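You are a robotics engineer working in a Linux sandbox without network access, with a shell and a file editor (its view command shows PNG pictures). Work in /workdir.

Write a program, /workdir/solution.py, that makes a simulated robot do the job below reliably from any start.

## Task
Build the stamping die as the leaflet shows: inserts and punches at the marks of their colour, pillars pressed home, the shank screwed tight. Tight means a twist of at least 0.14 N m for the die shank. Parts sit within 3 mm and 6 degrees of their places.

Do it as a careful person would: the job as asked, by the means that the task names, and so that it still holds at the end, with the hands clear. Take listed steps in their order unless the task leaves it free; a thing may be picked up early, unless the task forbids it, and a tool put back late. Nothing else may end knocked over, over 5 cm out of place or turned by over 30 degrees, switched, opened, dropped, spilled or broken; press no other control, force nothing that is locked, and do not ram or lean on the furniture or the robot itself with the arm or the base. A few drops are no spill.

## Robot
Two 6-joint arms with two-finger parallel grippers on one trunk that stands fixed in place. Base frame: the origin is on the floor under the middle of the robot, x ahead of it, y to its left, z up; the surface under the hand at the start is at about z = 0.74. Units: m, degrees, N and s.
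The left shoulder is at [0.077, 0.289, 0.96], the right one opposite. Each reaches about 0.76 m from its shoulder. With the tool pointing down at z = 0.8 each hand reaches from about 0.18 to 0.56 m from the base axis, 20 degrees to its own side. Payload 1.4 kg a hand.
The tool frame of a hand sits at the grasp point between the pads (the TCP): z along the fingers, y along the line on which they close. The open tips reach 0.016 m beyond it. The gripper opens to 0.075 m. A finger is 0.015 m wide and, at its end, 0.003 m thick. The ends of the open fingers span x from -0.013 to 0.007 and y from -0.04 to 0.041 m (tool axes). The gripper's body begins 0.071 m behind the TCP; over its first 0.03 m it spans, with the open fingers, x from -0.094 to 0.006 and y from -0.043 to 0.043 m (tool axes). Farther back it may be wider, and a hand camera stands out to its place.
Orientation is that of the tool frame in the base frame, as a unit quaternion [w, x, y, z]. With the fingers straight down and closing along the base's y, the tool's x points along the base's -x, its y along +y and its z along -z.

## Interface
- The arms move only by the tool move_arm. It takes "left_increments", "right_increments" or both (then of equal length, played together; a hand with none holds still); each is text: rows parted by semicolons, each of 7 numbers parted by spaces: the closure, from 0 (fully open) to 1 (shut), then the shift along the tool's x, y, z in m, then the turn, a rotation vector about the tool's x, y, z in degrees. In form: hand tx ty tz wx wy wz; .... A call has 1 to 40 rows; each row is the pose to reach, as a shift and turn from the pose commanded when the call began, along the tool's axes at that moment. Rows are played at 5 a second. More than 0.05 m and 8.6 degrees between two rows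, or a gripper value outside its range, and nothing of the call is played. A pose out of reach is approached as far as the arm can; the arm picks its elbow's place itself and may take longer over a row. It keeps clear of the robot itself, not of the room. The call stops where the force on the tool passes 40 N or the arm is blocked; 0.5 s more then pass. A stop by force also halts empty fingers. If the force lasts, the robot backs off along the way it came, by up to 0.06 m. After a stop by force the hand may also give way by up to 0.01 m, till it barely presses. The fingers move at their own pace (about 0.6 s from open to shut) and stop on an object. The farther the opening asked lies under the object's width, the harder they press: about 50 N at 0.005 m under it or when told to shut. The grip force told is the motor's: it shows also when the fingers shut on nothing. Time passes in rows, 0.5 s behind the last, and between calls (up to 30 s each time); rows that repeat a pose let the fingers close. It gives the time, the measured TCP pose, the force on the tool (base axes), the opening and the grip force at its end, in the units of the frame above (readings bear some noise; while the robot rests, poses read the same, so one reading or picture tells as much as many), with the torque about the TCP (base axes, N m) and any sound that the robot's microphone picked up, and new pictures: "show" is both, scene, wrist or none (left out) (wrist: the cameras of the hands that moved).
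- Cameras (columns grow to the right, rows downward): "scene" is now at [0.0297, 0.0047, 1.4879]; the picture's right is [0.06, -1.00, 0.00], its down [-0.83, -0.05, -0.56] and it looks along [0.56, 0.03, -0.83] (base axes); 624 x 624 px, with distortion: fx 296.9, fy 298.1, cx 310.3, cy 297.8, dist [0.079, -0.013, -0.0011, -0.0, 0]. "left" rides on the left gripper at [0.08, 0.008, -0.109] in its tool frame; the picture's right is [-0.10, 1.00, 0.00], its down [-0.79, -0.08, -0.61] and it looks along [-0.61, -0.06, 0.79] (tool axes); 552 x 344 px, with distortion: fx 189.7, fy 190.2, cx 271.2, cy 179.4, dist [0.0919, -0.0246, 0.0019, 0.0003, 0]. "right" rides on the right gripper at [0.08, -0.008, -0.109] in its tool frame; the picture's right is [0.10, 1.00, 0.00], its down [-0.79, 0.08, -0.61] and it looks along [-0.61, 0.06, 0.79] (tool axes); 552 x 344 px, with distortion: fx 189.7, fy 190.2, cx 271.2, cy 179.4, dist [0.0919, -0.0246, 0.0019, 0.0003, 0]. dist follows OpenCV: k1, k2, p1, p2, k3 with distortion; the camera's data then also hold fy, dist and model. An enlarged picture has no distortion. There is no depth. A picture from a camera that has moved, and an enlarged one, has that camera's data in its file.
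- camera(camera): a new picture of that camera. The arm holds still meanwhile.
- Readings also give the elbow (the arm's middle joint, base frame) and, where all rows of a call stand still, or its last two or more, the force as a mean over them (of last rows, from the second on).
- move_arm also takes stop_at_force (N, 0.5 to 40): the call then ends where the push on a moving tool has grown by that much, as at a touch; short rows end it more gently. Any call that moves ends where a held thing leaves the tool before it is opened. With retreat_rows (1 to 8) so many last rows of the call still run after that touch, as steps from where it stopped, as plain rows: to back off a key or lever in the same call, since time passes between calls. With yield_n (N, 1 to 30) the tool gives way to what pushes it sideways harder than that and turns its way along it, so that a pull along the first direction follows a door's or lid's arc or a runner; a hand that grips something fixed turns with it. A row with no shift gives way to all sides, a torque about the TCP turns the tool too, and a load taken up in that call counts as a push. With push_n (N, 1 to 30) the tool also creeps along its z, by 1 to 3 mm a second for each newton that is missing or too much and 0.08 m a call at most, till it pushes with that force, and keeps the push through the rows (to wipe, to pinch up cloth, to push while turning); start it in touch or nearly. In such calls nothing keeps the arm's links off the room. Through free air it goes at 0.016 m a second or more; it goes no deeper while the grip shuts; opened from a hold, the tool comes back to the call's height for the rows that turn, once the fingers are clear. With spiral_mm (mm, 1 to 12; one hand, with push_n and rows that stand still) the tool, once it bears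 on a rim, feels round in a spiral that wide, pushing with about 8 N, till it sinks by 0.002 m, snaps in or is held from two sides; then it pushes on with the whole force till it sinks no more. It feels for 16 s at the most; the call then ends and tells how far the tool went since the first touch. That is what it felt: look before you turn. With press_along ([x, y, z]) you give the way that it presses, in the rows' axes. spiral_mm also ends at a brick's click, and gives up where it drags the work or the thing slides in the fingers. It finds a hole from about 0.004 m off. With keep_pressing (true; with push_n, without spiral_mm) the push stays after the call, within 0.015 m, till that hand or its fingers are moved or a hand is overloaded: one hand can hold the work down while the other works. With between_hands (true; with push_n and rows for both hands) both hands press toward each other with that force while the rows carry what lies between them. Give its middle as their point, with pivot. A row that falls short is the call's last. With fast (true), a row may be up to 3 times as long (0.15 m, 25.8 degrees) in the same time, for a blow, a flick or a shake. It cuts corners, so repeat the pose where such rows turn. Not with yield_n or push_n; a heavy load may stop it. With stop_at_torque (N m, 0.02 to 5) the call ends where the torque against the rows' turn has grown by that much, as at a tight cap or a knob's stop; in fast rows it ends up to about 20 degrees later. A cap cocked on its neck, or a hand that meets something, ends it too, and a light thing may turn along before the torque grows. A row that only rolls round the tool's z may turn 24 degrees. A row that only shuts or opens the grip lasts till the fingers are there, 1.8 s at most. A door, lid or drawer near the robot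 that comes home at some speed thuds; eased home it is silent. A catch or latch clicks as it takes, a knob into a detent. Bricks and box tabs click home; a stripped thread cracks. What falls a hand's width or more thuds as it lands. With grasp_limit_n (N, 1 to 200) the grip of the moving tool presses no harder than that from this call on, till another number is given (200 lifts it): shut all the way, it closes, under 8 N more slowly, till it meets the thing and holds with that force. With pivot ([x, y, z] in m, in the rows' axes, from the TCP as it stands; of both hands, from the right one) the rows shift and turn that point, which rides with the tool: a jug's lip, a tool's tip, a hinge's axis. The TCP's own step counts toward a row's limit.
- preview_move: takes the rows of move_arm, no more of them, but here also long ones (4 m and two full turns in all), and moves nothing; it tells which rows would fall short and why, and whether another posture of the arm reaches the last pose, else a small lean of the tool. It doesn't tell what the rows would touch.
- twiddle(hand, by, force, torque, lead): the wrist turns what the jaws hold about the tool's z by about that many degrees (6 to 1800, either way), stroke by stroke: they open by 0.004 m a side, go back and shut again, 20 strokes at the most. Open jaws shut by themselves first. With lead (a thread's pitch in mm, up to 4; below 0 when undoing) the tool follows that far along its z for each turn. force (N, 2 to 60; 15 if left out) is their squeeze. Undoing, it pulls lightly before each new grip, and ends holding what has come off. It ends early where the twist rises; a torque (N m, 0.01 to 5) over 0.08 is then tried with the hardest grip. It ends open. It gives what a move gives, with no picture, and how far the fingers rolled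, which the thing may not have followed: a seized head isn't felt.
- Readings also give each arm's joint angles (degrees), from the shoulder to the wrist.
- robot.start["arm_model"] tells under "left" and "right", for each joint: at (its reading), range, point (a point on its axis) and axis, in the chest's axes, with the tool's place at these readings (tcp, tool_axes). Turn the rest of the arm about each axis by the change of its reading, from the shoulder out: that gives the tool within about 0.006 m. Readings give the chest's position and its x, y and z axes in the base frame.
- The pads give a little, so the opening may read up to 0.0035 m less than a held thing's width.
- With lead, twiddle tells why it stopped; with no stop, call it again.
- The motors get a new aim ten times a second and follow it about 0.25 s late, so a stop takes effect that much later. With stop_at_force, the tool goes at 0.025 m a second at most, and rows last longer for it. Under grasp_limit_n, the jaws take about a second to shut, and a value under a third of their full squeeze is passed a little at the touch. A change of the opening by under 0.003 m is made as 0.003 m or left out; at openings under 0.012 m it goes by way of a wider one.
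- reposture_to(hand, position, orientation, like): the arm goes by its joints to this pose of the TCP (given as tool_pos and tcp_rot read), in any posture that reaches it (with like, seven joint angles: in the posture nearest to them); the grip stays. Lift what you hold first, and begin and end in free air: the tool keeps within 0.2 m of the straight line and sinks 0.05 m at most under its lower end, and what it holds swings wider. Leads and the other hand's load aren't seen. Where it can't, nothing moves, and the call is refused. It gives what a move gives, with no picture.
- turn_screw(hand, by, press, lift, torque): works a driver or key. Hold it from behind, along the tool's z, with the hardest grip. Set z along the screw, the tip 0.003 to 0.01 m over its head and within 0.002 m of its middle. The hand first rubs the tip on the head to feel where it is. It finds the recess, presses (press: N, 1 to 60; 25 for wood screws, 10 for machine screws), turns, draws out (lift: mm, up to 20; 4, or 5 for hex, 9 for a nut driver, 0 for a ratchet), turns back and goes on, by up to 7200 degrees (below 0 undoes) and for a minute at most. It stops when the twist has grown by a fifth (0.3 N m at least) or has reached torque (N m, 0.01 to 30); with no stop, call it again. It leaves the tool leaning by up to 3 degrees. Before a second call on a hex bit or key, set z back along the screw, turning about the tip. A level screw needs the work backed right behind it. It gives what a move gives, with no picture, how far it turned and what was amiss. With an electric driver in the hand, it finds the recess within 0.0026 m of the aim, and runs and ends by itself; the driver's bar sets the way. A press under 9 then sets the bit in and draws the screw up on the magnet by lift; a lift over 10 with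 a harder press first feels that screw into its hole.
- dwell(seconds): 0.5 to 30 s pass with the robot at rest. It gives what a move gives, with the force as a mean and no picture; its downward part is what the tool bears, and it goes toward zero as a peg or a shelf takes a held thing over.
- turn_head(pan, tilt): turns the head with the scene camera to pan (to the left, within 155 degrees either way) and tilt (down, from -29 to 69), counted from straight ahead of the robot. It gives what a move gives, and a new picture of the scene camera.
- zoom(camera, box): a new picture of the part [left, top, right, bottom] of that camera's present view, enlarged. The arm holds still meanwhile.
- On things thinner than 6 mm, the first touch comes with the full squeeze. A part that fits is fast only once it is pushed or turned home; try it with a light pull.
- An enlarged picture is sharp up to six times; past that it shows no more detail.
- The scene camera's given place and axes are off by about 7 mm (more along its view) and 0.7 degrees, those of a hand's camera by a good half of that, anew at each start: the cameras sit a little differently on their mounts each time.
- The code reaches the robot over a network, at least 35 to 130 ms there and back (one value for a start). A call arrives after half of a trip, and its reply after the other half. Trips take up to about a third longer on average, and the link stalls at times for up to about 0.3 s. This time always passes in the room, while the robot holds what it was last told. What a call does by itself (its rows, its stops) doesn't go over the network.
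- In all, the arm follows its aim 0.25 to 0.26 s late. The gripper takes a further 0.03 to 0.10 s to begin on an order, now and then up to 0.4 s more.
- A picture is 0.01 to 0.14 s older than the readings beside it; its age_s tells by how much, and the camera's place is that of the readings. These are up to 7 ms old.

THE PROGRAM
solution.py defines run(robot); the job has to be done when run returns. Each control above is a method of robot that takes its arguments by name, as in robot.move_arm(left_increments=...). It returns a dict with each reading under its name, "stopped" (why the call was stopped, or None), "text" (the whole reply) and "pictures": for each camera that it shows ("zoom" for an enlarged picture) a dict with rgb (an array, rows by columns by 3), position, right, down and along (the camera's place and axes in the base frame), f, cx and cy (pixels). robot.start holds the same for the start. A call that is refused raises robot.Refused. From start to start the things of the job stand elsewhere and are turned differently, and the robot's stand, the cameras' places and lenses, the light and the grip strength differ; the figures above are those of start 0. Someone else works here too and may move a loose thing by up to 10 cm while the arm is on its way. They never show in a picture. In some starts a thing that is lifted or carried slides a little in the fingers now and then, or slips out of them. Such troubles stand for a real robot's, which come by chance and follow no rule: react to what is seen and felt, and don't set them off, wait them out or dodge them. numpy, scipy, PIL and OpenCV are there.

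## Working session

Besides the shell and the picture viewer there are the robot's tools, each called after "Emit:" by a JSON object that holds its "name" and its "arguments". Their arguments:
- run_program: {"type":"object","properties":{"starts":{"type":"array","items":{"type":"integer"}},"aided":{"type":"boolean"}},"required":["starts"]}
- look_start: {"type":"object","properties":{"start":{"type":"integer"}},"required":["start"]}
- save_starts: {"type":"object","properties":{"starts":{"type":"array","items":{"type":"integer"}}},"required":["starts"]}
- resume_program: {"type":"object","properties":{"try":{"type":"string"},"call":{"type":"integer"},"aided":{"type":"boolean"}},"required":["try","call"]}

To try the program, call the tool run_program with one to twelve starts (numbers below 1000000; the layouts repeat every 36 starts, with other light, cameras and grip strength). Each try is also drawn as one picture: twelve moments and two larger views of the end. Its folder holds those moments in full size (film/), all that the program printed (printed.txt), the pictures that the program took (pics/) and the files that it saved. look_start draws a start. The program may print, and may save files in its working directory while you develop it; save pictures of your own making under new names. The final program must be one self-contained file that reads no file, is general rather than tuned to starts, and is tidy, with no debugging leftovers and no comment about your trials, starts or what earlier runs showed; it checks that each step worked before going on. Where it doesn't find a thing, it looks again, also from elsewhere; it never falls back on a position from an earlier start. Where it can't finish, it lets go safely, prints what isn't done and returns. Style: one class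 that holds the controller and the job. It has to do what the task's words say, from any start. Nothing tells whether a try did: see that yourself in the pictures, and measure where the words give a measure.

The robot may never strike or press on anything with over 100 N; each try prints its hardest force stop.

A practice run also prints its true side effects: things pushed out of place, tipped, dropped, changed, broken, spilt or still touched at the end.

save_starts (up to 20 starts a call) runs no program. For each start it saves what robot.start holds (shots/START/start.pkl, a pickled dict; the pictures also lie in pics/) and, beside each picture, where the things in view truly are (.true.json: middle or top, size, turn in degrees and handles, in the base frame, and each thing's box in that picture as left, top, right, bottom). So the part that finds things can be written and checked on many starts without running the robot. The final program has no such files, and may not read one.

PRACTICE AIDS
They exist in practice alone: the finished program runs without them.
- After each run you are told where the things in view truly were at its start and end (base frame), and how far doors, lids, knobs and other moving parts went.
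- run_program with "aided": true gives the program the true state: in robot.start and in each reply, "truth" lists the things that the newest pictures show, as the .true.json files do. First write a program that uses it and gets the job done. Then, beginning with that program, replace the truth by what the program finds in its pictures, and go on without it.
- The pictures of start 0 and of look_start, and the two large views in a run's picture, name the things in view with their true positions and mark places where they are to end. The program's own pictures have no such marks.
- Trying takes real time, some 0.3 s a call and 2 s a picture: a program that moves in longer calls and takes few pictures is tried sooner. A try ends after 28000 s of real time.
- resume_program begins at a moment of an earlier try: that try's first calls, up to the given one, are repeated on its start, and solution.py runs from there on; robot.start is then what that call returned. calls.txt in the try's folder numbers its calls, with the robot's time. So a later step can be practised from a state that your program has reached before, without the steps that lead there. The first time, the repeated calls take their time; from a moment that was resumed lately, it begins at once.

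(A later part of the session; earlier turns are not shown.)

```bash
cd /workdir; cat src/f_handle.py
```

```text
    # ---- planning grips

    def handiest(self, hand, stops, opening, obstacles, needed, push=0.0):
        """Of several series of tool poses the easiest that keeps clear: its cost and its index."""
        joints = self.joints_for(hand, stops)
        costs = strain(joints).max(1) + min(self.failures, 2) * self.random.random(len(stops))  # a new try goes another way
        points, best = self.hand_skin(hand, opening), (np.inf, None)
        for index in np.argsort(costs):
            if costs[index] >= best[0]:
                break
            room = self.room(hand, joints[index], points, obstacles, TABLE - 12, push)
            if room > needed:
                best = min(best, (costs[index] + max(1 - room / (4 * needed), 0), index), key=lambda option: option[0])
        return best

    def plan(self, part, source=None, target=None, stances=None):
        """The easiest way to take a part from where it is, or from a source, and to fit it at a target; else None."""
        how, fitting, obstacles, plans = HANDLING[part.kind], HANDLING[part.name], self.obstacles(part), []
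        source = part.pose if source is None else source
        push = 0 if how.short else PRESS[2] if part.name == "pillar" else 1.5 * fitting.push
        if target is not None:
            stances = stances or [(tilt, skew) for tilt in how.tilts for skew in how.skews if skew != 90]
            target = target @ at(yaw=fitting.turns) @ inv(SHAPES[part.kind].rest)
            target = at(z=np.linspace(how.short, fitting.rise, 3)) @ target[:, None]
        for hand, (tilt, skew) in itertools.product(self.arms, stances or itertools.product(ANY_TILT, how.skews)):
            poses = grips(part.kind, tilt, skew)
            takes = (source @ poses)[:, None]
            takes = np.concatenate([at(z=part.draw()) @ takes, backed(takes, np.linspace(0, APPROACH, 3))], 1)
            leaves = takes if target is None else target @ poses[0]
            bound = sum(strain(self.joints_for(hand, stops)).max(1).min() for stops in (takes, leaves)) / (1 + (target is None))
            plans.append(Record(hand=hand, takes=takes, leaves=leaves, poses=poses, cost=(tilt / 35) ** 2, bound=bound, twist=at()))
        best = None
        for plan in sorted(plans, key=lambda plan: plan.cost + plan.bound):
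            if plan.cost + plan.bound >= (best.cost if best else np.inf):
                break
            cost, leave = 0, 0
            if target is not None:
                cost, leave = self.handiest(plan.hand, plan.leaves, how.width, obstacles, 0.5, push)
            for margin in (9, 5):
                plan.opening = min(how.width + 2 * margin, OPEN)
                more, take = self.handiest(plan.hand, plan.takes, plan.opening, obstacles, 2.5)
                if take is not None:
                    break
            plan.cost += cost + more + (9 - margin) / 4
            if plan.cost < (best.cost if best else np.inf):
                best, plan.grip = plan, plan.poses[take]
                plan.turn = at(yaw=fitting.turns[leave] - how.turns[take])
        return best

    # ---- taking hold

    def find_closely(self, hand, part):
        """Corrects the part's pose with the hand's camera, and makes sure that it is about where it was."""
        view = self.look(hand, corners_of([body(part)]), 18)
        kind, pose = part.kind, part.pose
        if part.state == "loose":
            fit = self.spot(view, part, 22)
        else:
            fit = align(view, [body(part)], self.obstacles(part) + view.own, pose @ at(z=HANDLING[kind].height),
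                        (3.5, 3.5, 1.5, 0.5, 0.5, 1))
            fit = Record(kind=kind, pose=fit.move @ pose) if fit.support > 0.35 else None
        if fit:
            part.kind, part.pose = fit.kind, fit.pose
        elif part is not self.shoe and (part.state == "loose" or self.failures > 1):
            part.lose(pose)
        if not fit or fit.kind != kind or np.abs(vector_of(inv(pose) @ fit.pose)).max() > 10:
            part.just_seen = bool(fit)
            raise Trouble(f"the {part.name} is not where it was")

    def approach(self, hand, part, grip, opening):
        """Looks at the part closely and brings the hand, so far open, above a pose given in the part's frame."""
        arm, above = self.arms[hand], backed(part.pose @ grip, APPROACH)
        self.use(hand)
        arm.opening = OPEN
        direct = (self.sees(hand, above, corners_of([body(part)]))
                  and self.room(hand, self.joints_for(hand, above), self.hand_skin(hand), self.obstacles()) > 4)
        if direct:
            self.travel(hand, above)
        elif not self.visit(hand, part.pose[:3, 3], (0, 0, 190)):
            raise Trouble(f"there is no view of the {part.name}")
        self.find_closely(hand, part)
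        if part.state == "loose" and not self.failures:
            self.check_ground(hand, part.pose[:3, 3])
        arm.opening = opening
        if not direct:
            self.travel(hand, backed(part.pose @ grip, APPROACH))

    def settle(self, hand, goal, within, point=(0, 0, 0)):
        """Repeats a move until a point of the tool is about that near its goal, asking a little less each time."""
        for leeway in (1, 1.2, 1.5, 2, 2.5):
            if norm(self.miss(hand, goal, point) * [1, 1, 0.5]) < within * leeway:
                break
            self.glide(hand, goal)

    def holds(self, hand):
        return -5.5 < self.width(hand) - self.arms[hand].span < 3

    def clasp(self, hand, part):
        self.arms[hand].span = HANDLING[part.kind].width
        self.set_opening(hand, 0)
        if part.state == "propped" and self.width(hand) > 7:  # it may lie otherwise than it seemed to
            self.arms[hand].span = self.width(hand) + 1
        if not self.holds(hand):
            raise Trouble(f"the fingers missed the {part.name}")

    def grasp(self, part, plan):
        """Closes the fingers on the part."""
        hand, arm, how = plan.hand, self.arms[plan.hand], HANDLING[part.kind]
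        self.approach(hand, part, plan.twist @ plan.grip, plan.opening + abs(heading(plan.twist)) * 0.7)
        part.pose = part.pose @ plan.twist
        goal = part.pose @ plan.grip
        self.glide(hand, backed(goal, how.depth + 6), 10)
        self.glide(hand, goal, 6)
        self.settle(hand, goal, 1.3)
        off = vector_of(inv(goal) @ self.tool(hand)) * [1, 0, 1, 0, 1, 0]
        if norm(off[:3]) > 5:
            raise Trouble(f"the fingers do not get down to the {part.name}")
        self.clasp(hand, part)
        if part.state == "racked":
            part.home = part.pose
        arm.held, arm.grip, arm.snags = part, inv(plan.grip @ motion(off)), 0
        part.traces, self.heard = [], ""

    def lift(self, hand):
        part = self.arms[hand].held
        self.glide(hand, at(z=part.draw()) @ self.tool(hand), 6, HANDLING[part.kind].weight * UP)

    def see_grip(self, hand, view, jarred=False):
        """Measures how the held part sits between the fingers; it may have slid down, or turned if it was jarred."""
        arm, tool = self.arms[hand], self.tool(hand, view.source)
        spread, fits = (2, 0.7, 2, 0.5, 5 if jarred else 1.5, 0.5), []
        for drop in np.arange(0, max(HANDLING[arm.held.kind].depth - 6, 13), 6):
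            pose = at(z=-drop) @ tool @ arm.grip
            fit = align(view, [(SHAPES[arm.held.kind], pose)], view.own, tool @ at(z=10), spread)
            fits.append((fit.support - (drop > 0) * 0.06, fit.move @ pose))
        support, pose = max(fits, key=lambda fit: fit[0])
        if support < 0.35:
            raise Trouble(f"the {arm.held.name} is not seen in the fingers")
        arm.grip = inv(tool) @ pose

    def release(self, hand, rise):
        """Lets go of the part where it is and draws the hand up."""
        arm = self.arms[hand]
        self.lean(hand, np.zeros(3))
        part, pose = arm.held, self.tool(hand)
        part.pose, arm.held = pose @ arm.grip, None
        self.set_opening(hand, arm.span + SLACK)
        self.glide(hand, at(z=rise) @ pose, 9)

    def lean(self, hand, force):
        """Changes the force on what the tool touches, staying where it is."""
        rows = int(norm(force - self.arms[hand].force) / 3) + 1
        self.follow(hand, np.tile(self.joints(hand), (rows, 1)), force, False)

    # ---- moving things about the bench

    def free_places(self, hand, part, reserved):
        """For one spot after another, those handy for the hand first, the poses where the part stands clear of all."""
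        spots = np.stack(np.meshgrid(*[np.arange(low, high, 20) for low, high in zip(*BENCH)]), -1).reshape(-1, 2)
        costs = np.abs(norm(spots - SHOULDERS[hand][:2], axis=1) - 400) + 0.25 * norm(spots - part.pose[:2, 3], axis=1)
        points, obstacles = skin(SHAPES[part.kind], 10), self.obstacles(part) + list(reserved)
        for spot in spots[np.argsort(costs)[:1200]]:
            poses = at(*spot, TABLE, yaw=np.arange(0, 360, 30))
            poses = poses[self.inland(carry(poses, points)) > 20]
            poses = [pose for pose in poses if clearance(carry(pose, points), obstacles, 35) >= 28]
            if poses:
                yield np.array(poses)

    def landing(self, hand, reserved=(), suits=lambda pose: True):
        """A free place that suits, at which the hand can stand the part that it holds."""
        arm = self.arms[hand]
        for places in itertools.islice(self.free_places(hand, arm.held, reserved), 150):
            for lean in HANDLING[arm.held.kind].leans:
                poses = places @ inv(arm.grip @ at(pitch=lean) if lean else arm.grip)
                stops = at(z=[0, 25]) @ poses[:, None]
                options = [k for k in np.flatnonzero(strain(self.joints_for(hand, stops)).max(1) < 2.5) if suits(places[k])]
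                if options:
                    _, best = self.handiest(hand, stops[options], arm.span, self.obstacles(), 2.5)
                    if best is not None:
                        return poses[options[best]]
        raise Trouble(f"there is no place to set the {arm.held.name} down")

    def shoves(self, part):
        """Ways to move a part with a fingertip: a plate towed by an end hole, anything else pushed from behind.

        Each has the tip's place in the part's frame, its direction, and the part's poses on the way, a STRIDE apart.
        """
        lengths = STRIDE * np.arange(1, 20)
        if part.kind in PLATES:
            for end, bearing in itertools.product((0, 180), range(-100, 101, 20)):
                hole = at(yaw=end) @ at(POSTS[1])
                towed = [part.pose @ hole]
                way = at(yaw=heading(towed[0]) + bearing)[:3, 0]
                for length in lengths:
                    drawbar = TRAIL * towed[-1][:3, 0] + STRIDE * way
                    towed.append(at(*(towed[0][:3, 3] + length * way), yaw=np.degrees(np.arctan2(drawbar[1], drawbar[0]))))
                yield hole[:3, 3] + (HANDLING[part.kind].height - 4) * UP, way, np.array(towed[1:]) @ at(POSTS[0])
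            return
        shape = SHAPES[part.kind], at()
        middle = (corners_of([shape]).min(0) + corners_of([shape]).max(0)) / 2
        for back in at(yaw=np.arange(0, 360, 30))[:, :3, 0]:
            tip = next(tip for tip in middle + np.arange(0, 200, 2)[:, None] * back if clearance(tip, [shape]) > 10)
            way = unit(-part.pose[:3, :3] @ back * [1, 1, 0])
            yield np.r_[tip[:2], 4], way, at(*((lengths[:, None] - 6) * way).T) @ part.pose

    def plan_shove(self, hand, part):
        """The shortest shove to where the part can be gripped: the tool in the part's frame, its shift, the part's end."""
        points, obstacles, options = skin(SHAPES[part.kind], 10), self.obstacles(part), []
        shore, gap = min(self.inland(carry(part.pose, points)), 10), min(self.gap(part, part.kind, part.pose) - 1, 5)
        for tip, way, poses in self.shoves(part):
            clear = itertools.takewhile(lambda cloud: clearance(cloud, obstacles) > gap and self.inland(cloud) >= shore,
                                        carry(poses, points))
            options += [(count, tip, way, poses) for count in range(3, len(list(clear)) + 1, 2)]
        yaws, tilts = np.array(list(itertools.product(range(0, 360, 15), range(-10, 56, 5)))).T
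        for count, tip, way, poses in sorted(options, key=lambda option: option[0]):
            if self.plan(part, poses[count - 1]) and self.plan(part, poses[count - 3]):
                hooks, shift = at(*tip) @ pointing(yaws, tilts) @ at(1.5, 0, -FINGER[0, 0]), count * STRIDE * way
                starts = part.pose @ hooks
                stops = np.stack([starts, backed(starts, APPROACH), at(*shift / 2) @ starts, at(*shift) @ starts], 1)
                _, best = self.handiest(hand, stops, 0, obstacles, 2.5, 4)
                if best is not None:
                    return hooks[best], shift, poses[count - 1]
        part.lose(part.pose)
        raise Trouble(f"the {part.name} cannot be reached")

    def shove(self, part):
        """Moves a part that no hand can grip where it lies, with the shut fingertips."""
        hand = self.nearest_hand(part.pose)
        hook, shift, end = self.plan_shove(hand, part)
        self.approach(hand, part, hook, 0)
        push = 3.0 * (part.kind in PLATES)
        for hop in HOPS[:5]:
            goal = part.pose @ at(*np.multiply(hop, 1.5)) @ hook
            self.glide(hand, at(z=12) @ goal, force=np.zeros(3))
            self.settle(hand, at(z=12) @ goal, 1.0)
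            self.glide(hand, goal, 4, -0.7 * push * UP, False)
            if self.miss(hand, goal)[2] < 3:
                break
        self.lean(hand, push * (unit(shift) - UP))
        self.glide(hand, at(*shift) @ goal, 5, free=False)
        self.lean(hand, np.zeros(3))
        self.glide(hand, at(z=30) @ self.tool(hand), 5)
        part.traces = []
        part.lose(end)
        self.review()
        if part.pose is None:
            self.hunt(part)

    def twists(self, part):
        """Turns, the least first, that the closing fingers can give a part: about its upright axis, or toward level."""
        points, obstacles, how = skin(SHAPES[part.kind], 10), self.obstacles(part), HANDLING[part.kind]
        yield at()
        if part.state == "propped":
            pinch, level = at(z=how.height - how.depth / 2), vector_of(inv(part.pose) @ upright(part.pose))
            yield from pinch @ motion(np.outer((0.5, 1), level)) @ inv(pinch)
        for yaw in (15, -15, 30, -30, 50, -50)[:6 if part.name == "guide" else 4 * ("insert" in part.name)]:
            if clearance(carry(part.pose @ at(yaw=np.linspace(0, yaw, 5)), points), obstacles) > 2:
                yield at(yaw=yaw)

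    def plan_pickup(self, part):
        """Any way to pick the part up, or None."""
        for twist in [] if part.pose is None else self.twists(part):
            plan = self.plan(part, part.pose @ twist)
            if plan:
                plan.twist = twist
                return plan
        return None

    def pick_up(self, part):
        """Lifts a part with any grip, after a shove if need be; gives the hand."""
        plan = self.plan_pickup(part)
        if plan is None:
            self.shove(part)
            plan = self.plan_pickup(part)
        if plan is None:
            raise Trouble(f"the {part.name} cannot be reached")
        self.grasp(part, plan)
        self.lift(plan.hand)
        return plan.hand

    def take(self, part, **purpose):
        """Lifts a part with a grip that serves the purpose, after moving it to where there is one; gives the plan."""
        plan = self.plan(part, **purpose)
        if plan is None and part.state != "racked":
            self.set_down(self.pick_up(part), suits=lambda pose: self.plan(part, pose, **purpose))
            plan = self.plan(part, **purpose)
        if plan is None:
            raise Trouble(f"there is no way to take the {part.name}")
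        self.grasp(part, plan)
        self.lift(plan.hand)
        return plan

    def put_away(self, hand):
        """Returns the held part to the rack, or puts it on a free place of the bench."""
        arm = self.arms[hand]
        part, best = arm.held, None
        self.withdraw(hand)
        if part.kind in RACKED:
            self.see_grip(hand, self.look(hand, corners_of([(SHAPES[part.kind], self.tool(hand) @ arm.grip)]), 30), True)
            goals = part.home @ at(yaw=HANDLING[part.kind].turns) @ inv(arm.grip)
            _, best = self.handiest(hand, at(z=[0, DRAW]) @ goals[:, None], arm.span, self.obstacles(), 0.5)
        if best is None:
            self.set_down(hand)
            return
        self.travel(hand, at(z=DRAW) @ goals[best])
        goal = self.enter(hand, goals[best], RACK_TOP - RACKED[part.kind])
        if goal is None:
            raise Trouble(f"the {part.name} does not go back into the rack")
        self.glide(hand, goal, 5, free=False)
        self.release(hand, DRAW)
        part.pose, part.state = part.home, "racked"

    def set_down(self, hand, reserved=(), suits=lambda pose: True):
        """Stands the held part on a free place of the bench that suits, and lets go."""
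        arm = self.arms[hand]
        part, goal = arm.held, self.landing(hand, reserved, suits)
        self.travel(hand, at(z=25) @ goal)
        self.glide(hand, at(z=-3) @ goal, 5, -UP, False)
        self.release(hand, max(corners_of([(SHAPES[part.kind], goal @ arm.grip)])[:, 2].max() - goal[2, 3] + 25, 25))
        part.pose, part.state = levelled(part.pose), "loose"

    def let_go(self, hand):
        """As a last resort, lowers the held part over free ground until it rests on something, and opens the fingers."""
        arm = self.arms[hand]
        part = arm.held
        self.withdraw(hand)
        with suppress(Trouble):
            self.travel(hand, at(z=25) @ self.landing(hand))
        pose = self.tool(hand)
        gap = carry(pose, self.hand_skin(hand, arm.span))[:, 2].min() - TABLE - 3
        for joints in itertools.takewhile(lambda joints: slack(joints) > 0, self.line(hand, pose, at(z=-gap) @ pose, 5)):
            self.follow(hand, joints[None], free=False)
            if self.miss(hand, self.tool(hand, joints))[2] > 6:
                break
        self.release(hand, 25)
        part.lose(part.pose)

    def turn_over(self, part):
        """Gives a fallen part a quarter turn and stands it on the bench."""
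        after, rest = FALLS[part.kind].after, SHAPES[part.kind].rest
        plan = self.take(part, stances=RIGHTING)
        arm = self.arms[plan.hand]
        arm.grip = arm.grip @ inv(plan.turn) @ rest @ inv(SHAPES[after].rest)
        part.kind = after
        self.set_down(plan.hand)

    def shoe_way(self):
        """Where both hands reach the shoe well, with the ground swept on the way and what stands on it."""
        start = self.shoe.pose
        spots = np.vstack([start[:2, 3], list(itertools.product(range(260, 420, 10), range(-130, 130, 10)))])
        left, right = (norm(spots - shoulder[:2], axis=1) for shoulder in SHOULDERS.values())
        costs = sum(np.maximum(excess, 0) ** 2 for excess in ((right - 415) / 15, (left - 440) / 30, (295 - spots[:, 0]) / 20))
        costs += norm(spots - start[:2, 3], axis=1) / 150 + 0.5 * (np.arange(len(spots)) > 0)
        foot = carry(start, outline(196, 92, 0))
        others = {part: carry(part.pose, skin(SHAPES[part.kind], 10)) for part in self.parts
                  if part is not self.shoe and part.pose is not None}
        best = Record(cost=np.inf)
        for index in np.argsort(costs):
            if costs[index] >= best.cost:
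                break
            target = at(*(spots[index] - start[:2, 3])) @ start
            end = carry(target, outline(196, 92, 0))
            swept = solid(np.vstack([ring + z * UP for ring in (foot, end) for z in (0, 150)])), at()
            berth = block(196, 92, 0, 0, 150), target
            blocking = [part for part, cloud in others.items() if clearance(cloud, [swept], 14) < 14
                        or clearance(cloud, [berth], 60) < (22 if part.state == "loose" else 55)]
            cost = costs[index] + 1.2 * len(blocking)
            if cost < best.cost and all(part.state == "loose" for part in blocking) and self.inland(end) > 5:
                best = Record(cost=cost, target=target, blocking=blocking, swept=swept)
        if best.cost == np.inf:
            raise Trouble("there is no room for the shoe within reach")
        return best

    def slide_shoe(self, way):
        for part in way.blocking:
            self.set_down(self.pick_up(part), [way.swept])
        plan, shift = self.plan(self.shoe, target=way.target), (way.target - self.shoe.pose)[:3, 3]
        if plan is None:
            raise Trouble("the shoe is out of reach")
        hand, plan.opening = plan.hand, 2 * SLOTS[1] - 3.5
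        self.grasp(self.shoe, plan)
        start, drag = self.tool(hand), 5 * unit(shift) + 6 * UP
        self.lean(hand, drag)
        self.glide(hand, at(*shift) @ start, 7, free=False)
        self.release(hand, 40)

    def bring_shoe(self):
        """Slides the shoe, which is too heavy to lift, until it stands where both hands reach it."""
        for near_enough in (8, 20, 20, 30):
            way = self.shoe_way()
            if norm((way.target - self.shoe.pose)[:3, 3]) < near_enough:
                break
            self.slide_shoe(way)
            self.review()
```

```bash
cd /workdir; cat src/g_job.py src/h_run.py
```

```text
    # ---- fitting parts to the die

    def assembly(self):
        return [self.shoe] + [part for part in self.parts if part.state == "fitted"]

    def place_die(self, pose):
        for part in self.assembly():
            part.pose = levelled(pose) @ part.seat

    def see_die(self, view, others, leave_out=None):
        """The shoe's pose as the view shows it, from a match of the shoe and all that is on it."""
        bodies = [body(part) for part in self.assembly() if part is not leave_out]
        fit = align(view, bodies, others + view.own, self.shoe.pose @ at(z=40), DIE_SPREAD)
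        if fit.support < 0.35:
            raise Trouble("the die is not seen where it was")
        seen = fit.move @ self.shoe.pose
        self.place_die(seen)
        return seen

    def look_at_die(self, hand, part_body):
        return self.look(hand, np.vstack([corners_of([part_body]), carry(self.shoe.pose, outline(170, 80, 0, 24))]), 4)

    def sight_seat(self, hand, seat, jarred):
        """Holds the part over its seat, a plate beside it, and looks at both; gives the tool's pose at the seat."""
        arm = self.arms[hand]
        shape, how = SHAPES[arm.held.kind], HANDLING[arm.held.kind]
        sides = np.array([-72, 72] if arm.held.kind in PLATES else [0])
        poses = at(z=how.rise) @ self.shoe.pose @ seat @ at(y=sides) @ inv(arm.grip)
        self.travel(hand, poses[strain(self.joints_for(hand, poses)).argmin()])
        view = self.look_at_die(hand, (shape, self.tool(hand) @ arm.grip))
        self.see_grip(hand, view, jarred)
        return self.see_die(view, [(shape, self.tool(hand, view.source) @ arm.grip)]) @ seat @ inv(arm.grip)

    def enter(self, hand, goal, height):
        """Takes the held part past a rim that it meets at that height above its goal.

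        While the part lands on the rim, it hops to places round about. Gives the goal that led in, or None.
        """
        arm = self.arms[hand]
        depth, point = min(height, 11), arm.grip[:3, 3]
        ahead = unit(goal[:3, 0] * [1, 1, 0])
        for count, (along, across) in enumerate(HOPS):
            aim = at(*(along * ahead + across * np.cross(UP, ahead))) @ goal
            inner = aim @ self.raised(hand, height - depth)
            if count:
                above = inner @ self.raised(hand, self.miss(hand, inner, point)[2] + 3)
                self.glide(hand, above, 5, free=False)
                self.settle(hand, above, 0.9, point)
            self.glide(hand, inner, 4, free=False)
            miss = self.miss(hand, inner, point)
            if miss[2] < (depth + HANDLING[arm.held.kind].proud - 0.5) / 2 and norm(miss[:2]) < 5:
                return aim
        return None

    def raised(self, hand, height):
        """The move of the tool that raises the held part along its own axis."""
        grip = self.arms[hand].grip
        return grip @ at(z=height) @ inv(grip)

    def lower(self, hand, goal, short):
        """Takes the held part down past all rims to its seat, or so far short of it; tells if it got there."""
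        arm = self.arms[hand]
        how, point = HANDLING[arm.held.kind], arm.grip[:3, 3]
        if norm(self.miss(hand, goal)[:2]) > 20:
            self.glide(hand, goal @ self.raised(hand, how.rise))
        for gap in (8, 3):
            above = goal @ self.raised(hand, how.rims[0] - how.seat + gap)
            self.glide(hand, above, 9)
        self.settle(hand, above, 0.9, point)
        for rim in [rim for rim in how.rims if rim > how.seat + short]:
            if rim != how.rims[0]:
                self.glide(hand, goal @ self.raised(hand, rim - how.seat + 2), 7, free=False)
            goal = self.enter(hand, goal, rim - how.seat)
            if goal is None:
                return False
        self.glide(hand, goal @ self.raised(hand, short), 7, free=False)
        return True

    def press(self, hand, goal):
        """Pushes the held part onto its seat, a pillar harder and harder until it snaps in; tells if it is there."""
        arm = self.arms[hand]
        how, point = HANDLING[arm.held.kind], arm.grip[:3, 3]
        self.lean(hand, -how.push * UP)
        if arm.held.kind != "pillar":
            return self.miss(hand, goal, point)[2] < how.proud + 1.5
        for push in PRESS:
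            if "snap" not in self.heard and norm(self.miss(hand, goal, point)[:2]) < 7:
                self.lean(hand, -push * UP)
        return "snap" in self.heard

    def mount(self, hand, seat, short=0):
        """Carries the held part to its seat and lets it go there."""
        part = self.arms[hand].held
        how, part.seat = HANDLING[part.kind], seat
        for tries in range(4 if part.name in RACKED else 3):
            goal = self.sight_seat(hand, seat, tries > 0)
            if self.lower(hand, goal, short) and (short or self.press(hand, goal)):
                break
            self.glide(hand, goal @ self.raised(hand, how.rise), force=how.weight * UP, free=False)
        else:
            raise Trouble(f"the {part.kind} does not go in")
        part.state = "fitted"
        self.release(hand, min(how.rise, 45))
        part.pose = self.shoe.pose @ seat

    def seated(self, hand, part, proud, least=0.33):
        """Whether a part is seen at its seat, or at most so far above it; else notes that it is stuck or lost."""
        self.set_opening(hand, OPEN)
        part.state = "fitted"
        view = self.look_at_die(hand, body(part))
        shoe = self.see_die(view, [body(part)], part)
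        others = [(SHAPES[other.kind], shoe @ other.seat) for other in self.assembly() if other is not part] + view.own
        shape, seat, fits = SHAPES[part.kind], shoe @ part.seat, []
        for rise, spread in [(0, (0.5, 0.5, 3, 0.4, 0.4, 0.4))] + [(rise, (1.5, 1.5, 4, 2, 4, 1)) for rise in (8, 18)]:
            pose = seat @ at(z=rise)
            fit = align(view, [(shape, pose)], others, pose, spread)
            fits.append((fit.support - (rise > 0) * 0.18, fit.move @ pose))
            if fit.support > 0.6:
                break
        support, pose = max(fits, key=lambda fit: fit[0])
        if support < least:
            part.lose(part.pose)
        elif (corners_of([(shape, pose)]) - corners_of([(shape, seat)]))[:, 2].max() > proud:
            part.state, part.pose = "stuck", self.shoe.pose @ inv(shoe) @ pose
        return part.state == "fitted"

    def seated_aslant(self, hand, part, proud, least=0.33):
        """The same, seen from one side."""
        seat = self.shoe.pose @ part.seat
        part.pose = seat if part.pose is None else part.pose
        self.visit(hand, seat[:3, 3] + HANDLING[part.kind].height * UP, (self.random.uniform(-80, 80), 10, 190))
        return self.seated(hand, part, proud, least)

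    def inspect(self, hand, part, proud):
        if not self.seated(hand, part, proud) and not self.seated_aslant(hand, part, proud):
            raise Trouble(f"the {part.name} is not at its seat")

    def seat_for(self, kind):
        """Where the next part of a kind belongs, in the shoe's frame."""
        fitted = sum(part.kind == kind for part in self.assembly())
        if kind == "guide":
            return at(0, SLOTS[fitted], HANDLING[kind].seat)
        return at(POSTS[fitted] if ORDER.count(kind) == 2 else self.stations.get(kind.split()[0], 0), 0, HANDLING[kind].seat)

    def next_part(self, name):
        """The nearest part of that name that is not fitted yet."""
        spares = [part for part in self.parts if part.name == name and part.state != "fitted"]
        if all(part.pose is None for part in spares):
            self.seek(spares)
        spares = [part for part in spares if part.pose is not None]
        if not spares:
            raise Trouble(f"no {name} is to be found")
        return min(spares, key=lambda part: norm(part.pose[:3, 3] - self.shoe.pose[:3, 3]))

    def mount_fallen(self, part, seat):
        """Takes a part of the rack from where it lies straight to its seat, with the hand leaning; gives the hand."""
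        kind, rest = part.kind, SHAPES[part.kind].rest
        plan = self.take(part, target=self.shoe.pose @ seat, stances=RIGHTING)
        arm = self.arms[plan.hand]
        part.kind, arm.grip = part.name, arm.grip @ rest
        try:
            self.mount(plan.hand, seat @ plan.turn, HANDLING[kind].short)
        finally:
            if arm.held and part.state != "fitted" and "snap" not in self.heard:
                part.kind, arm.grip = kind, arm.grip @ inv(rest)
        self.visit(plan.hand, part.pose[:3, 3] + HANDLING[part.kind].height * UP, (0, 0, 190))
        return plan.hand

    def fit_part(self, count):
        """Fits the part that has this many before it in the leaflet's order."""
        if count and not self.failures and ORDER[count].split()[-1] != ORDER[count - 1].split()[-1]:
            self.review()
        for part in self.parts:
            if part.state == "stuck":
                self.seated_aslant(self.nearest_hand(part.pose), part, HANDLING[part.kind].proud)
            if part.pose is None and part.traces and (self.failures or part.name == ORDER[count]):
                self.hunt(part)
            if part.state == "propped":
                self.put_away(self.pick_up(part))
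        if len(self.assembly()) > count + 1:
            return
        if self.failures and not count:
            self.bring_shoe()
        part, seat = self.next_part(ORDER[count]), self.seat_for(ORDER[count])
        while part.kind in FALLS and part.name not in RACKED:
            self.turn_over(part)
        if part.kind in FALLS:
            hand = self.mount_fallen(part, seat)
        else:
            plan = self.take(part, target=self.shoe.pose @ seat)
            hand = plan.hand
            self.mount(hand, seat @ plan.turn)
        self.inspect(hand, part, HANDLING[part.kind].proud)

    def fell_in(self, part, place):
        """Whether a lost part, thought to be at a place that is near its seat, is seen at that seat or stuck above it."""
        if part.seat is not None and norm(place - (self.shoe.pose @ part.seat)[:2, 3]) < 12:
            hand, part.kind = self.nearest_hand(at(*place)), part.name
            self.use(hand)
            self.seated_aslant(hand, part, HANDLING[part.kind].proud, 0.55)
        return part.pose is not None

    def hunt(self, part):
        """Looks for a lost part: at its seat, in the rack, on the bench, on or in other things."""
        if self.fell_in(part, part.traces[0]):
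            return
        fit = self.find_fallen(part)
        if fit is None or self.fell_in(part, fit.pose[:2, 3]):
            return
        if part.home is not None and norm((fit.pose - part.home)[:3, 3]) < 8:
            part.kind, part.pose, part.state = part.name, part.home, "racked"
        else:
            part.kind, part.pose, part.state = fit.kind, fit.pose, fit.state

    # ---- screwing the shank

    def stroke(self, hand, shank):
        """Joints, 2 degrees apart, for the longest clockwise turn that the hand can make round the shank."""
        yaws = np.arange(0, -720, -2)
        joints = self.joints_for(hand, shank.pose @ at(z=2, yaw=yaws) @ grips("shank", 0)[0])
        limits = np.flatnonzero(slack(joints) < 6)
        longest = np.diff(limits).argmax()
        path = joints[limits[longest] + 1:limits[longest + 1]]
        if len(path) < 30:
            raise Trouble("the shank is out of reach")
        return path

    def twist(self, hand):
        return self.reading[hand + "_torque"][2]

    def turn_shank(self, hand, shank, path, loads):
        """Grips the shank, turns it through one stroke or until it is tight, and lets go; adds to the loads felt."""
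        self.follow(hand, path[1:7:2])
        idle = [self.twist(hand)]
        self.clasp(hand, shank)
        place = 5
        while place < len(path) - 1 and not tight(loads):
            easy = max(loads[-3:]) < 0.08
            step = min(9 if easy else 1, len(path) - 1 - place)
            place += step
            self.follow(hand, path[place:place - step:-3][::-1], -3 * UP, False)
            loads.append(self.twist(hand) - np.median(idle[-5:]))
            if easy and loads[-1] < 0.08:
                idle.append(self.twist(hand))
        self.lean(hand, np.zeros(3))
        self.set_opening(hand, 44)

    def tighten(self):
        """Screws the shank down stroke by stroke until the twist has risen."""
        if self.failures:
            self.fit_part(len(ORDER) - 1)
        shank = next(part for part in self.parts if part.kind == "shank")
        hand = self.nearest_hand(shank.pose)
        self.use(hand)
        path = self.stroke(hand, shank)
        self.travel(hand, at(z=40) @ self.tool(hand, path[len(path) // 6]))
        self.inspect(hand, shank, HANDLING["shank"].proud)
        path, loads = self.stroke(hand, shank), [0.0]
        self.arms[hand].opening = 44
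        self.glide(hand, self.tool(hand, path[len(path) // 6]))
        self.follow(hand, path[len(path) // 6::-3])
        for _ in range(1 + 900 // len(path)):
            self.turn_shank(hand, shank, path, loads)
            if tight(loads):
                break
            self.follow(hand, path[::-3])
        else:
            raise Trouble("the shank does not come tight")
        self.withdraw(hand)
        self.inspect(hand, shank, 3.5)

    # ---- the whole job

    def review(self):
        """Finds the die and all loose parts anew in the scene camera's view."""
        self.use(None)
        view = self.panorama()
        fit = align(view, [body(part) for part in self.assembly()], view.own, self.shoe.pose, SCENE_SPREAD)
        if fit.support > 0.5:
            self.place_die(grounded(fit.move @ self.shoe.pose, view))
        else:
            fit = self.spot(view, self.shoe, 130, SCENE_SPREAD)
            if fit:
                self.place_die(grounded(fit.pose, view))
        self.take_stock(view)

    def free_hands(self):
        """Puts back what the hands hold and takes them out of the way."""
        for hand, arm in self.arms.items():
            if arm.lost:
                self.regain(hand)
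            part = arm.held
            if part and part is not self.shoe and not self.holds(hand):
                part.lose(self.tool(hand) @ arm.grip)
                arm.held = None
            elif part is self.shoe or part and (part.state == "fitted" or "snap" in self.heard):
                part.state = "loose" if part is self.shoe else "fitted"
                self.release(hand, 25)
            elif part:
                arm.snags += 1
                (self.put_away if arm.snags <= 3 else self.let_go)(hand)
            if arm.opening == 0:
                self.lean(hand, np.zeros(3))
                self.set_opening(hand, self.width(hand) + 2 * SLACK)
            if self.tool(hand)[2, 3] < TABLE + 200:
                self.withdraw(hand)
        self.use(None)

    def attempt(self, step, *arguments):
        """Does a step; after trouble it clears the hands, looks again and starts the step anew."""
        for self.failures in range(TRIES):
            try:
                if self.failures:
                    self.free_hands()
                    if self.mat is not None:
                        self.review()
                step(*arguments)
                return True
            except (Trouble, self.robot.Refused, ValueError) as trouble:
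                print(f"Trouble: {trouble}.")
        return False

    def build(self):
        steps = [("finding the parts", self.survey), ("placing the shoe", self.bring_shoe),
                 *[(kind, self.fit_part, count) for count, kind in enumerate(ORDER)], ("tightening the shank", self.tighten)]
        while steps and self.attempt(*steps[0][1:]):
            steps.pop(0)
        self.attempt(self.free_hands)
        print("Not done: " + ", ".join(step[0] for step in steps) if steps else "The die is built.")


def run(robot):
    DieBuilder(robot).build()
```

```bash
cd /workdir; cp -r src out/src_ctx14a; ls runs | tail -20; ls runs/055_start87 | head -30; cat dev/off.py; cat dev/hp.py; cat dev/tg dev/sm
```

```text
054_start116
054_start120
054_start121
054_start147
054_start149
054_start150
054_start161
054_start181
054_start182
054_start184
054_start87
054_start88
055_start110
055_start118
055_start119
055_start121
055_start122
055_start147
055_start181
055_start87
calls.txt
film
film.png
log.pkl
pics
printed.txt
solution.py
state_230.pkl
state_233.pkl
state_41.pkl
trace.txt
import sys,pickle
sys.path.insert(0,'/workdir/dev')
from lib import *
def load(run,state,call=None):
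    b=DieBuilder.__new__(DieBuilder); vars(b).update(pickle.load(open(f'/workdir/runs/{run}/state_{state}.pkl','rb')))
    inflate(b)
    if call:
        L=pickle.load(open(f'/workdir/runs/{run}/log.pkl','rb'))['log']; b.reading=[d for d in L if d['n']<=call and 'left_tool_pos' in d][-1]
    return b
def why(b,hand,joints,points,obstacles,floor=TABLE):
    arm=b.arms[hand]; chain=arm.base@np.array(frames(hand,np.atleast_2d(joints)+arm.offsets)); cloud=carry(chain[-1]@arm.tip,points)
    fore=carry(chain[2],np.linspace([-60,0,60],LINKS[3],8)); aims=forward(hand,joints)
    return np.array([clearance(cloud,obstacles),clearance(cloud[:,len(PALM_SKIN):],[CROSSBAR]),clearance(fore,obstacles,65)-40,clearance(carry(aims,HULL),[TRUNK]),cloud[...,2].min()-floor,cloud[:,:len(PALM_SKIN),2].min()-TABLE]).round(1)
"""offline hunts: hp.py RUN:statecall ... (state written before a hunt)"""
import sys; sys.path.insert(0,'/workdir/dev')
import vf,off,lib,time,re
from lib import *
import harness; lib.align=harness._align; harness.tr=lambda *a:None
NF=2
def scene(L,c):
    k=max(k for k,v in enumerate(L['views']) if v['camera']=='scene' and v['call']<=c)
    g=[g for g in L['fits'] if g['view']==k and g['by'] in('match','review')][-1]; w=vf.getview(L,g); w.own=g['others'][-3:]; return w
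def patch(b):
    for p in b.parts:
        if not hasattr(p,'traces'): p.traces=[] if p.last is None or p.pose is not None else [p.last[:2,3]]
        p.just_seen=False
    if not isinstance(b.clutter,list): b.clutter=[b.clutter*(k in(4,5,7)) for k in range(8)]
def case(run,c):
    b=off.load(run,c); L=vf.load(run); V=[]; T=open(f'/workdir/runs/{run}/trace.txt').readlines()
    line=next(l for l in T if '] hunt' in l and int(l[1:].split()[0])>=c); end=int(line[1:].split()[0])
    for k,v in enumerate(L['views']):
        if c<v['call']<=end and v['camera']!='scene':
            if not any(g['view']==k and g['by']=='match' for g in L['fits']): continue
            g=[g for g in L['fits'] if g['view']==k and g['by']=='match'][-1]; w=vf.getview(L,g); w.own=g['others'][-3:]
            if len(V)<3: V.append(w)
    patch(b)
    if getattr(b,'before',None) is None:
        c0=int(next(l for l in T if 'STEP bring_shoe' in l)[1:].split()[0]); b0=off.load(run,c0)
        b.before=scene(L,c0); b.before.things=[(p.kind,p.pose) for p in b0.parts if p.pose is not None]
    b.compare(scene(L,c))
    p=next(p for p in b.parts if p.pose is None and p.traces)
    return b,p,V,line
if __name__=='__main__':
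  ims=[]
  for a in sys.argv[1:]:
    run,c=a.split(':'); b,p,V,line=case(run,int(c)); t=time.time(); b.failures=1
    f=b.identify(b.scene,p,*BENCH,SCENE_SPREAD); leads=b.leads(p)
    F=sorted(b.fallen_fits(V,p,leads[0]),key=lambda f:-f.merit)
    print(a,len(V),round(time.time()-t),'s',re.sub(r'array| +',' ',line.split('true')[-1])[:90].strip(),'leads',np.round(leads).tolist(),'SCENE',f and (f.kind,grounded(f.pose,b.scene)[:2,3].round(),round(float(f.merit),2)))
    for f in F[:NF]: print('   ',f.state,f.kind,corners_of([(SHAPES[f.kind],f.pose)]).mean(0).round(),'tilt',round(np.degrees(np.arccos(f.pose[2,2]))),round(f.merit,2),[round(float(x.support),2) for x in f.fits],np.round(f.shown,1),'nov',round(b.novelty(f.kind,f.pose),2),flush=True)
    for v in [V[int(np.argmax(F[0].shown))]] if F and max(F[0].shown)>.2 else []:
        if F: ims.append(label(cv2.resize(crop(draw(v,[(SHAPES[F[0].kind],F[0].pose)],b.obstacles()+v.own),v,[(SHAPES[F[0].kind],F[0].pose)],2,90),(400,330)),a[4:]))
    o=b.scene.rgb//2; o[b.scene.news>0]=(255,0,0); o[b.scene.news==0]+=60; cv2.imwrite(f'/workdir/out/n{sys.argv.index(a)}.png',o[:,:,::-1])
  sheet(ims,5)
#!/bin/bash
# tg RUN a b [width] : condensed trace for calls a..b ; ALL=1 keeps moves
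f=$(ls -d /workdir/runs/$1* | head -1)/trace.txt
P="glide|travel |lean|TEXT|see_die|free_hands| take | enter .*\[-?0\. +-?0\. +-?0\.\]"; [ -n "$ALL" ] && P="stops so far: [0-9]+$"
awk -F'[][ ]' -v a=${2:-0} -v b=${3:-99999} '$2>=a && $2<=b' $f | awk -v p="$P" '/!!/ || $0 !~ p' 2>/dev/null | sed -E 's/np.float64\(([0-9.]+)\)/\1/g; s/array//g; s/ +/ /g' | cut -c1-${4:-150}
#!/bin/bash
# short summary of a run's oddities
for d in /workdir/runs/$1*; do echo "== $(basename $d) $(tail -2 $d/printed.txt | tr '\n' ' ' | cut -c1-150)"; sed 's/np.float64//g; s/  */ /g' $d/trace.txt | grep -E "!!|enter .*(None|[2-9]\.[0-9]?)|seated .* False|TEXT|overlook \['|review \['|seek \['|fmt|press [a-z ]* False|twist_for|shove |hunt |PROP|DROP|leads |put_away" | grep -v -E "heard: snap$|stops so far: [0-9]+$|!! play stopped" | sed -E "s/array//g; s/ t[0-9]+ f[0-9]+//" | cut -c1-${2:-170} | head -${3:-30}; grep -A12 Traceback $d/printed.txt; done
```

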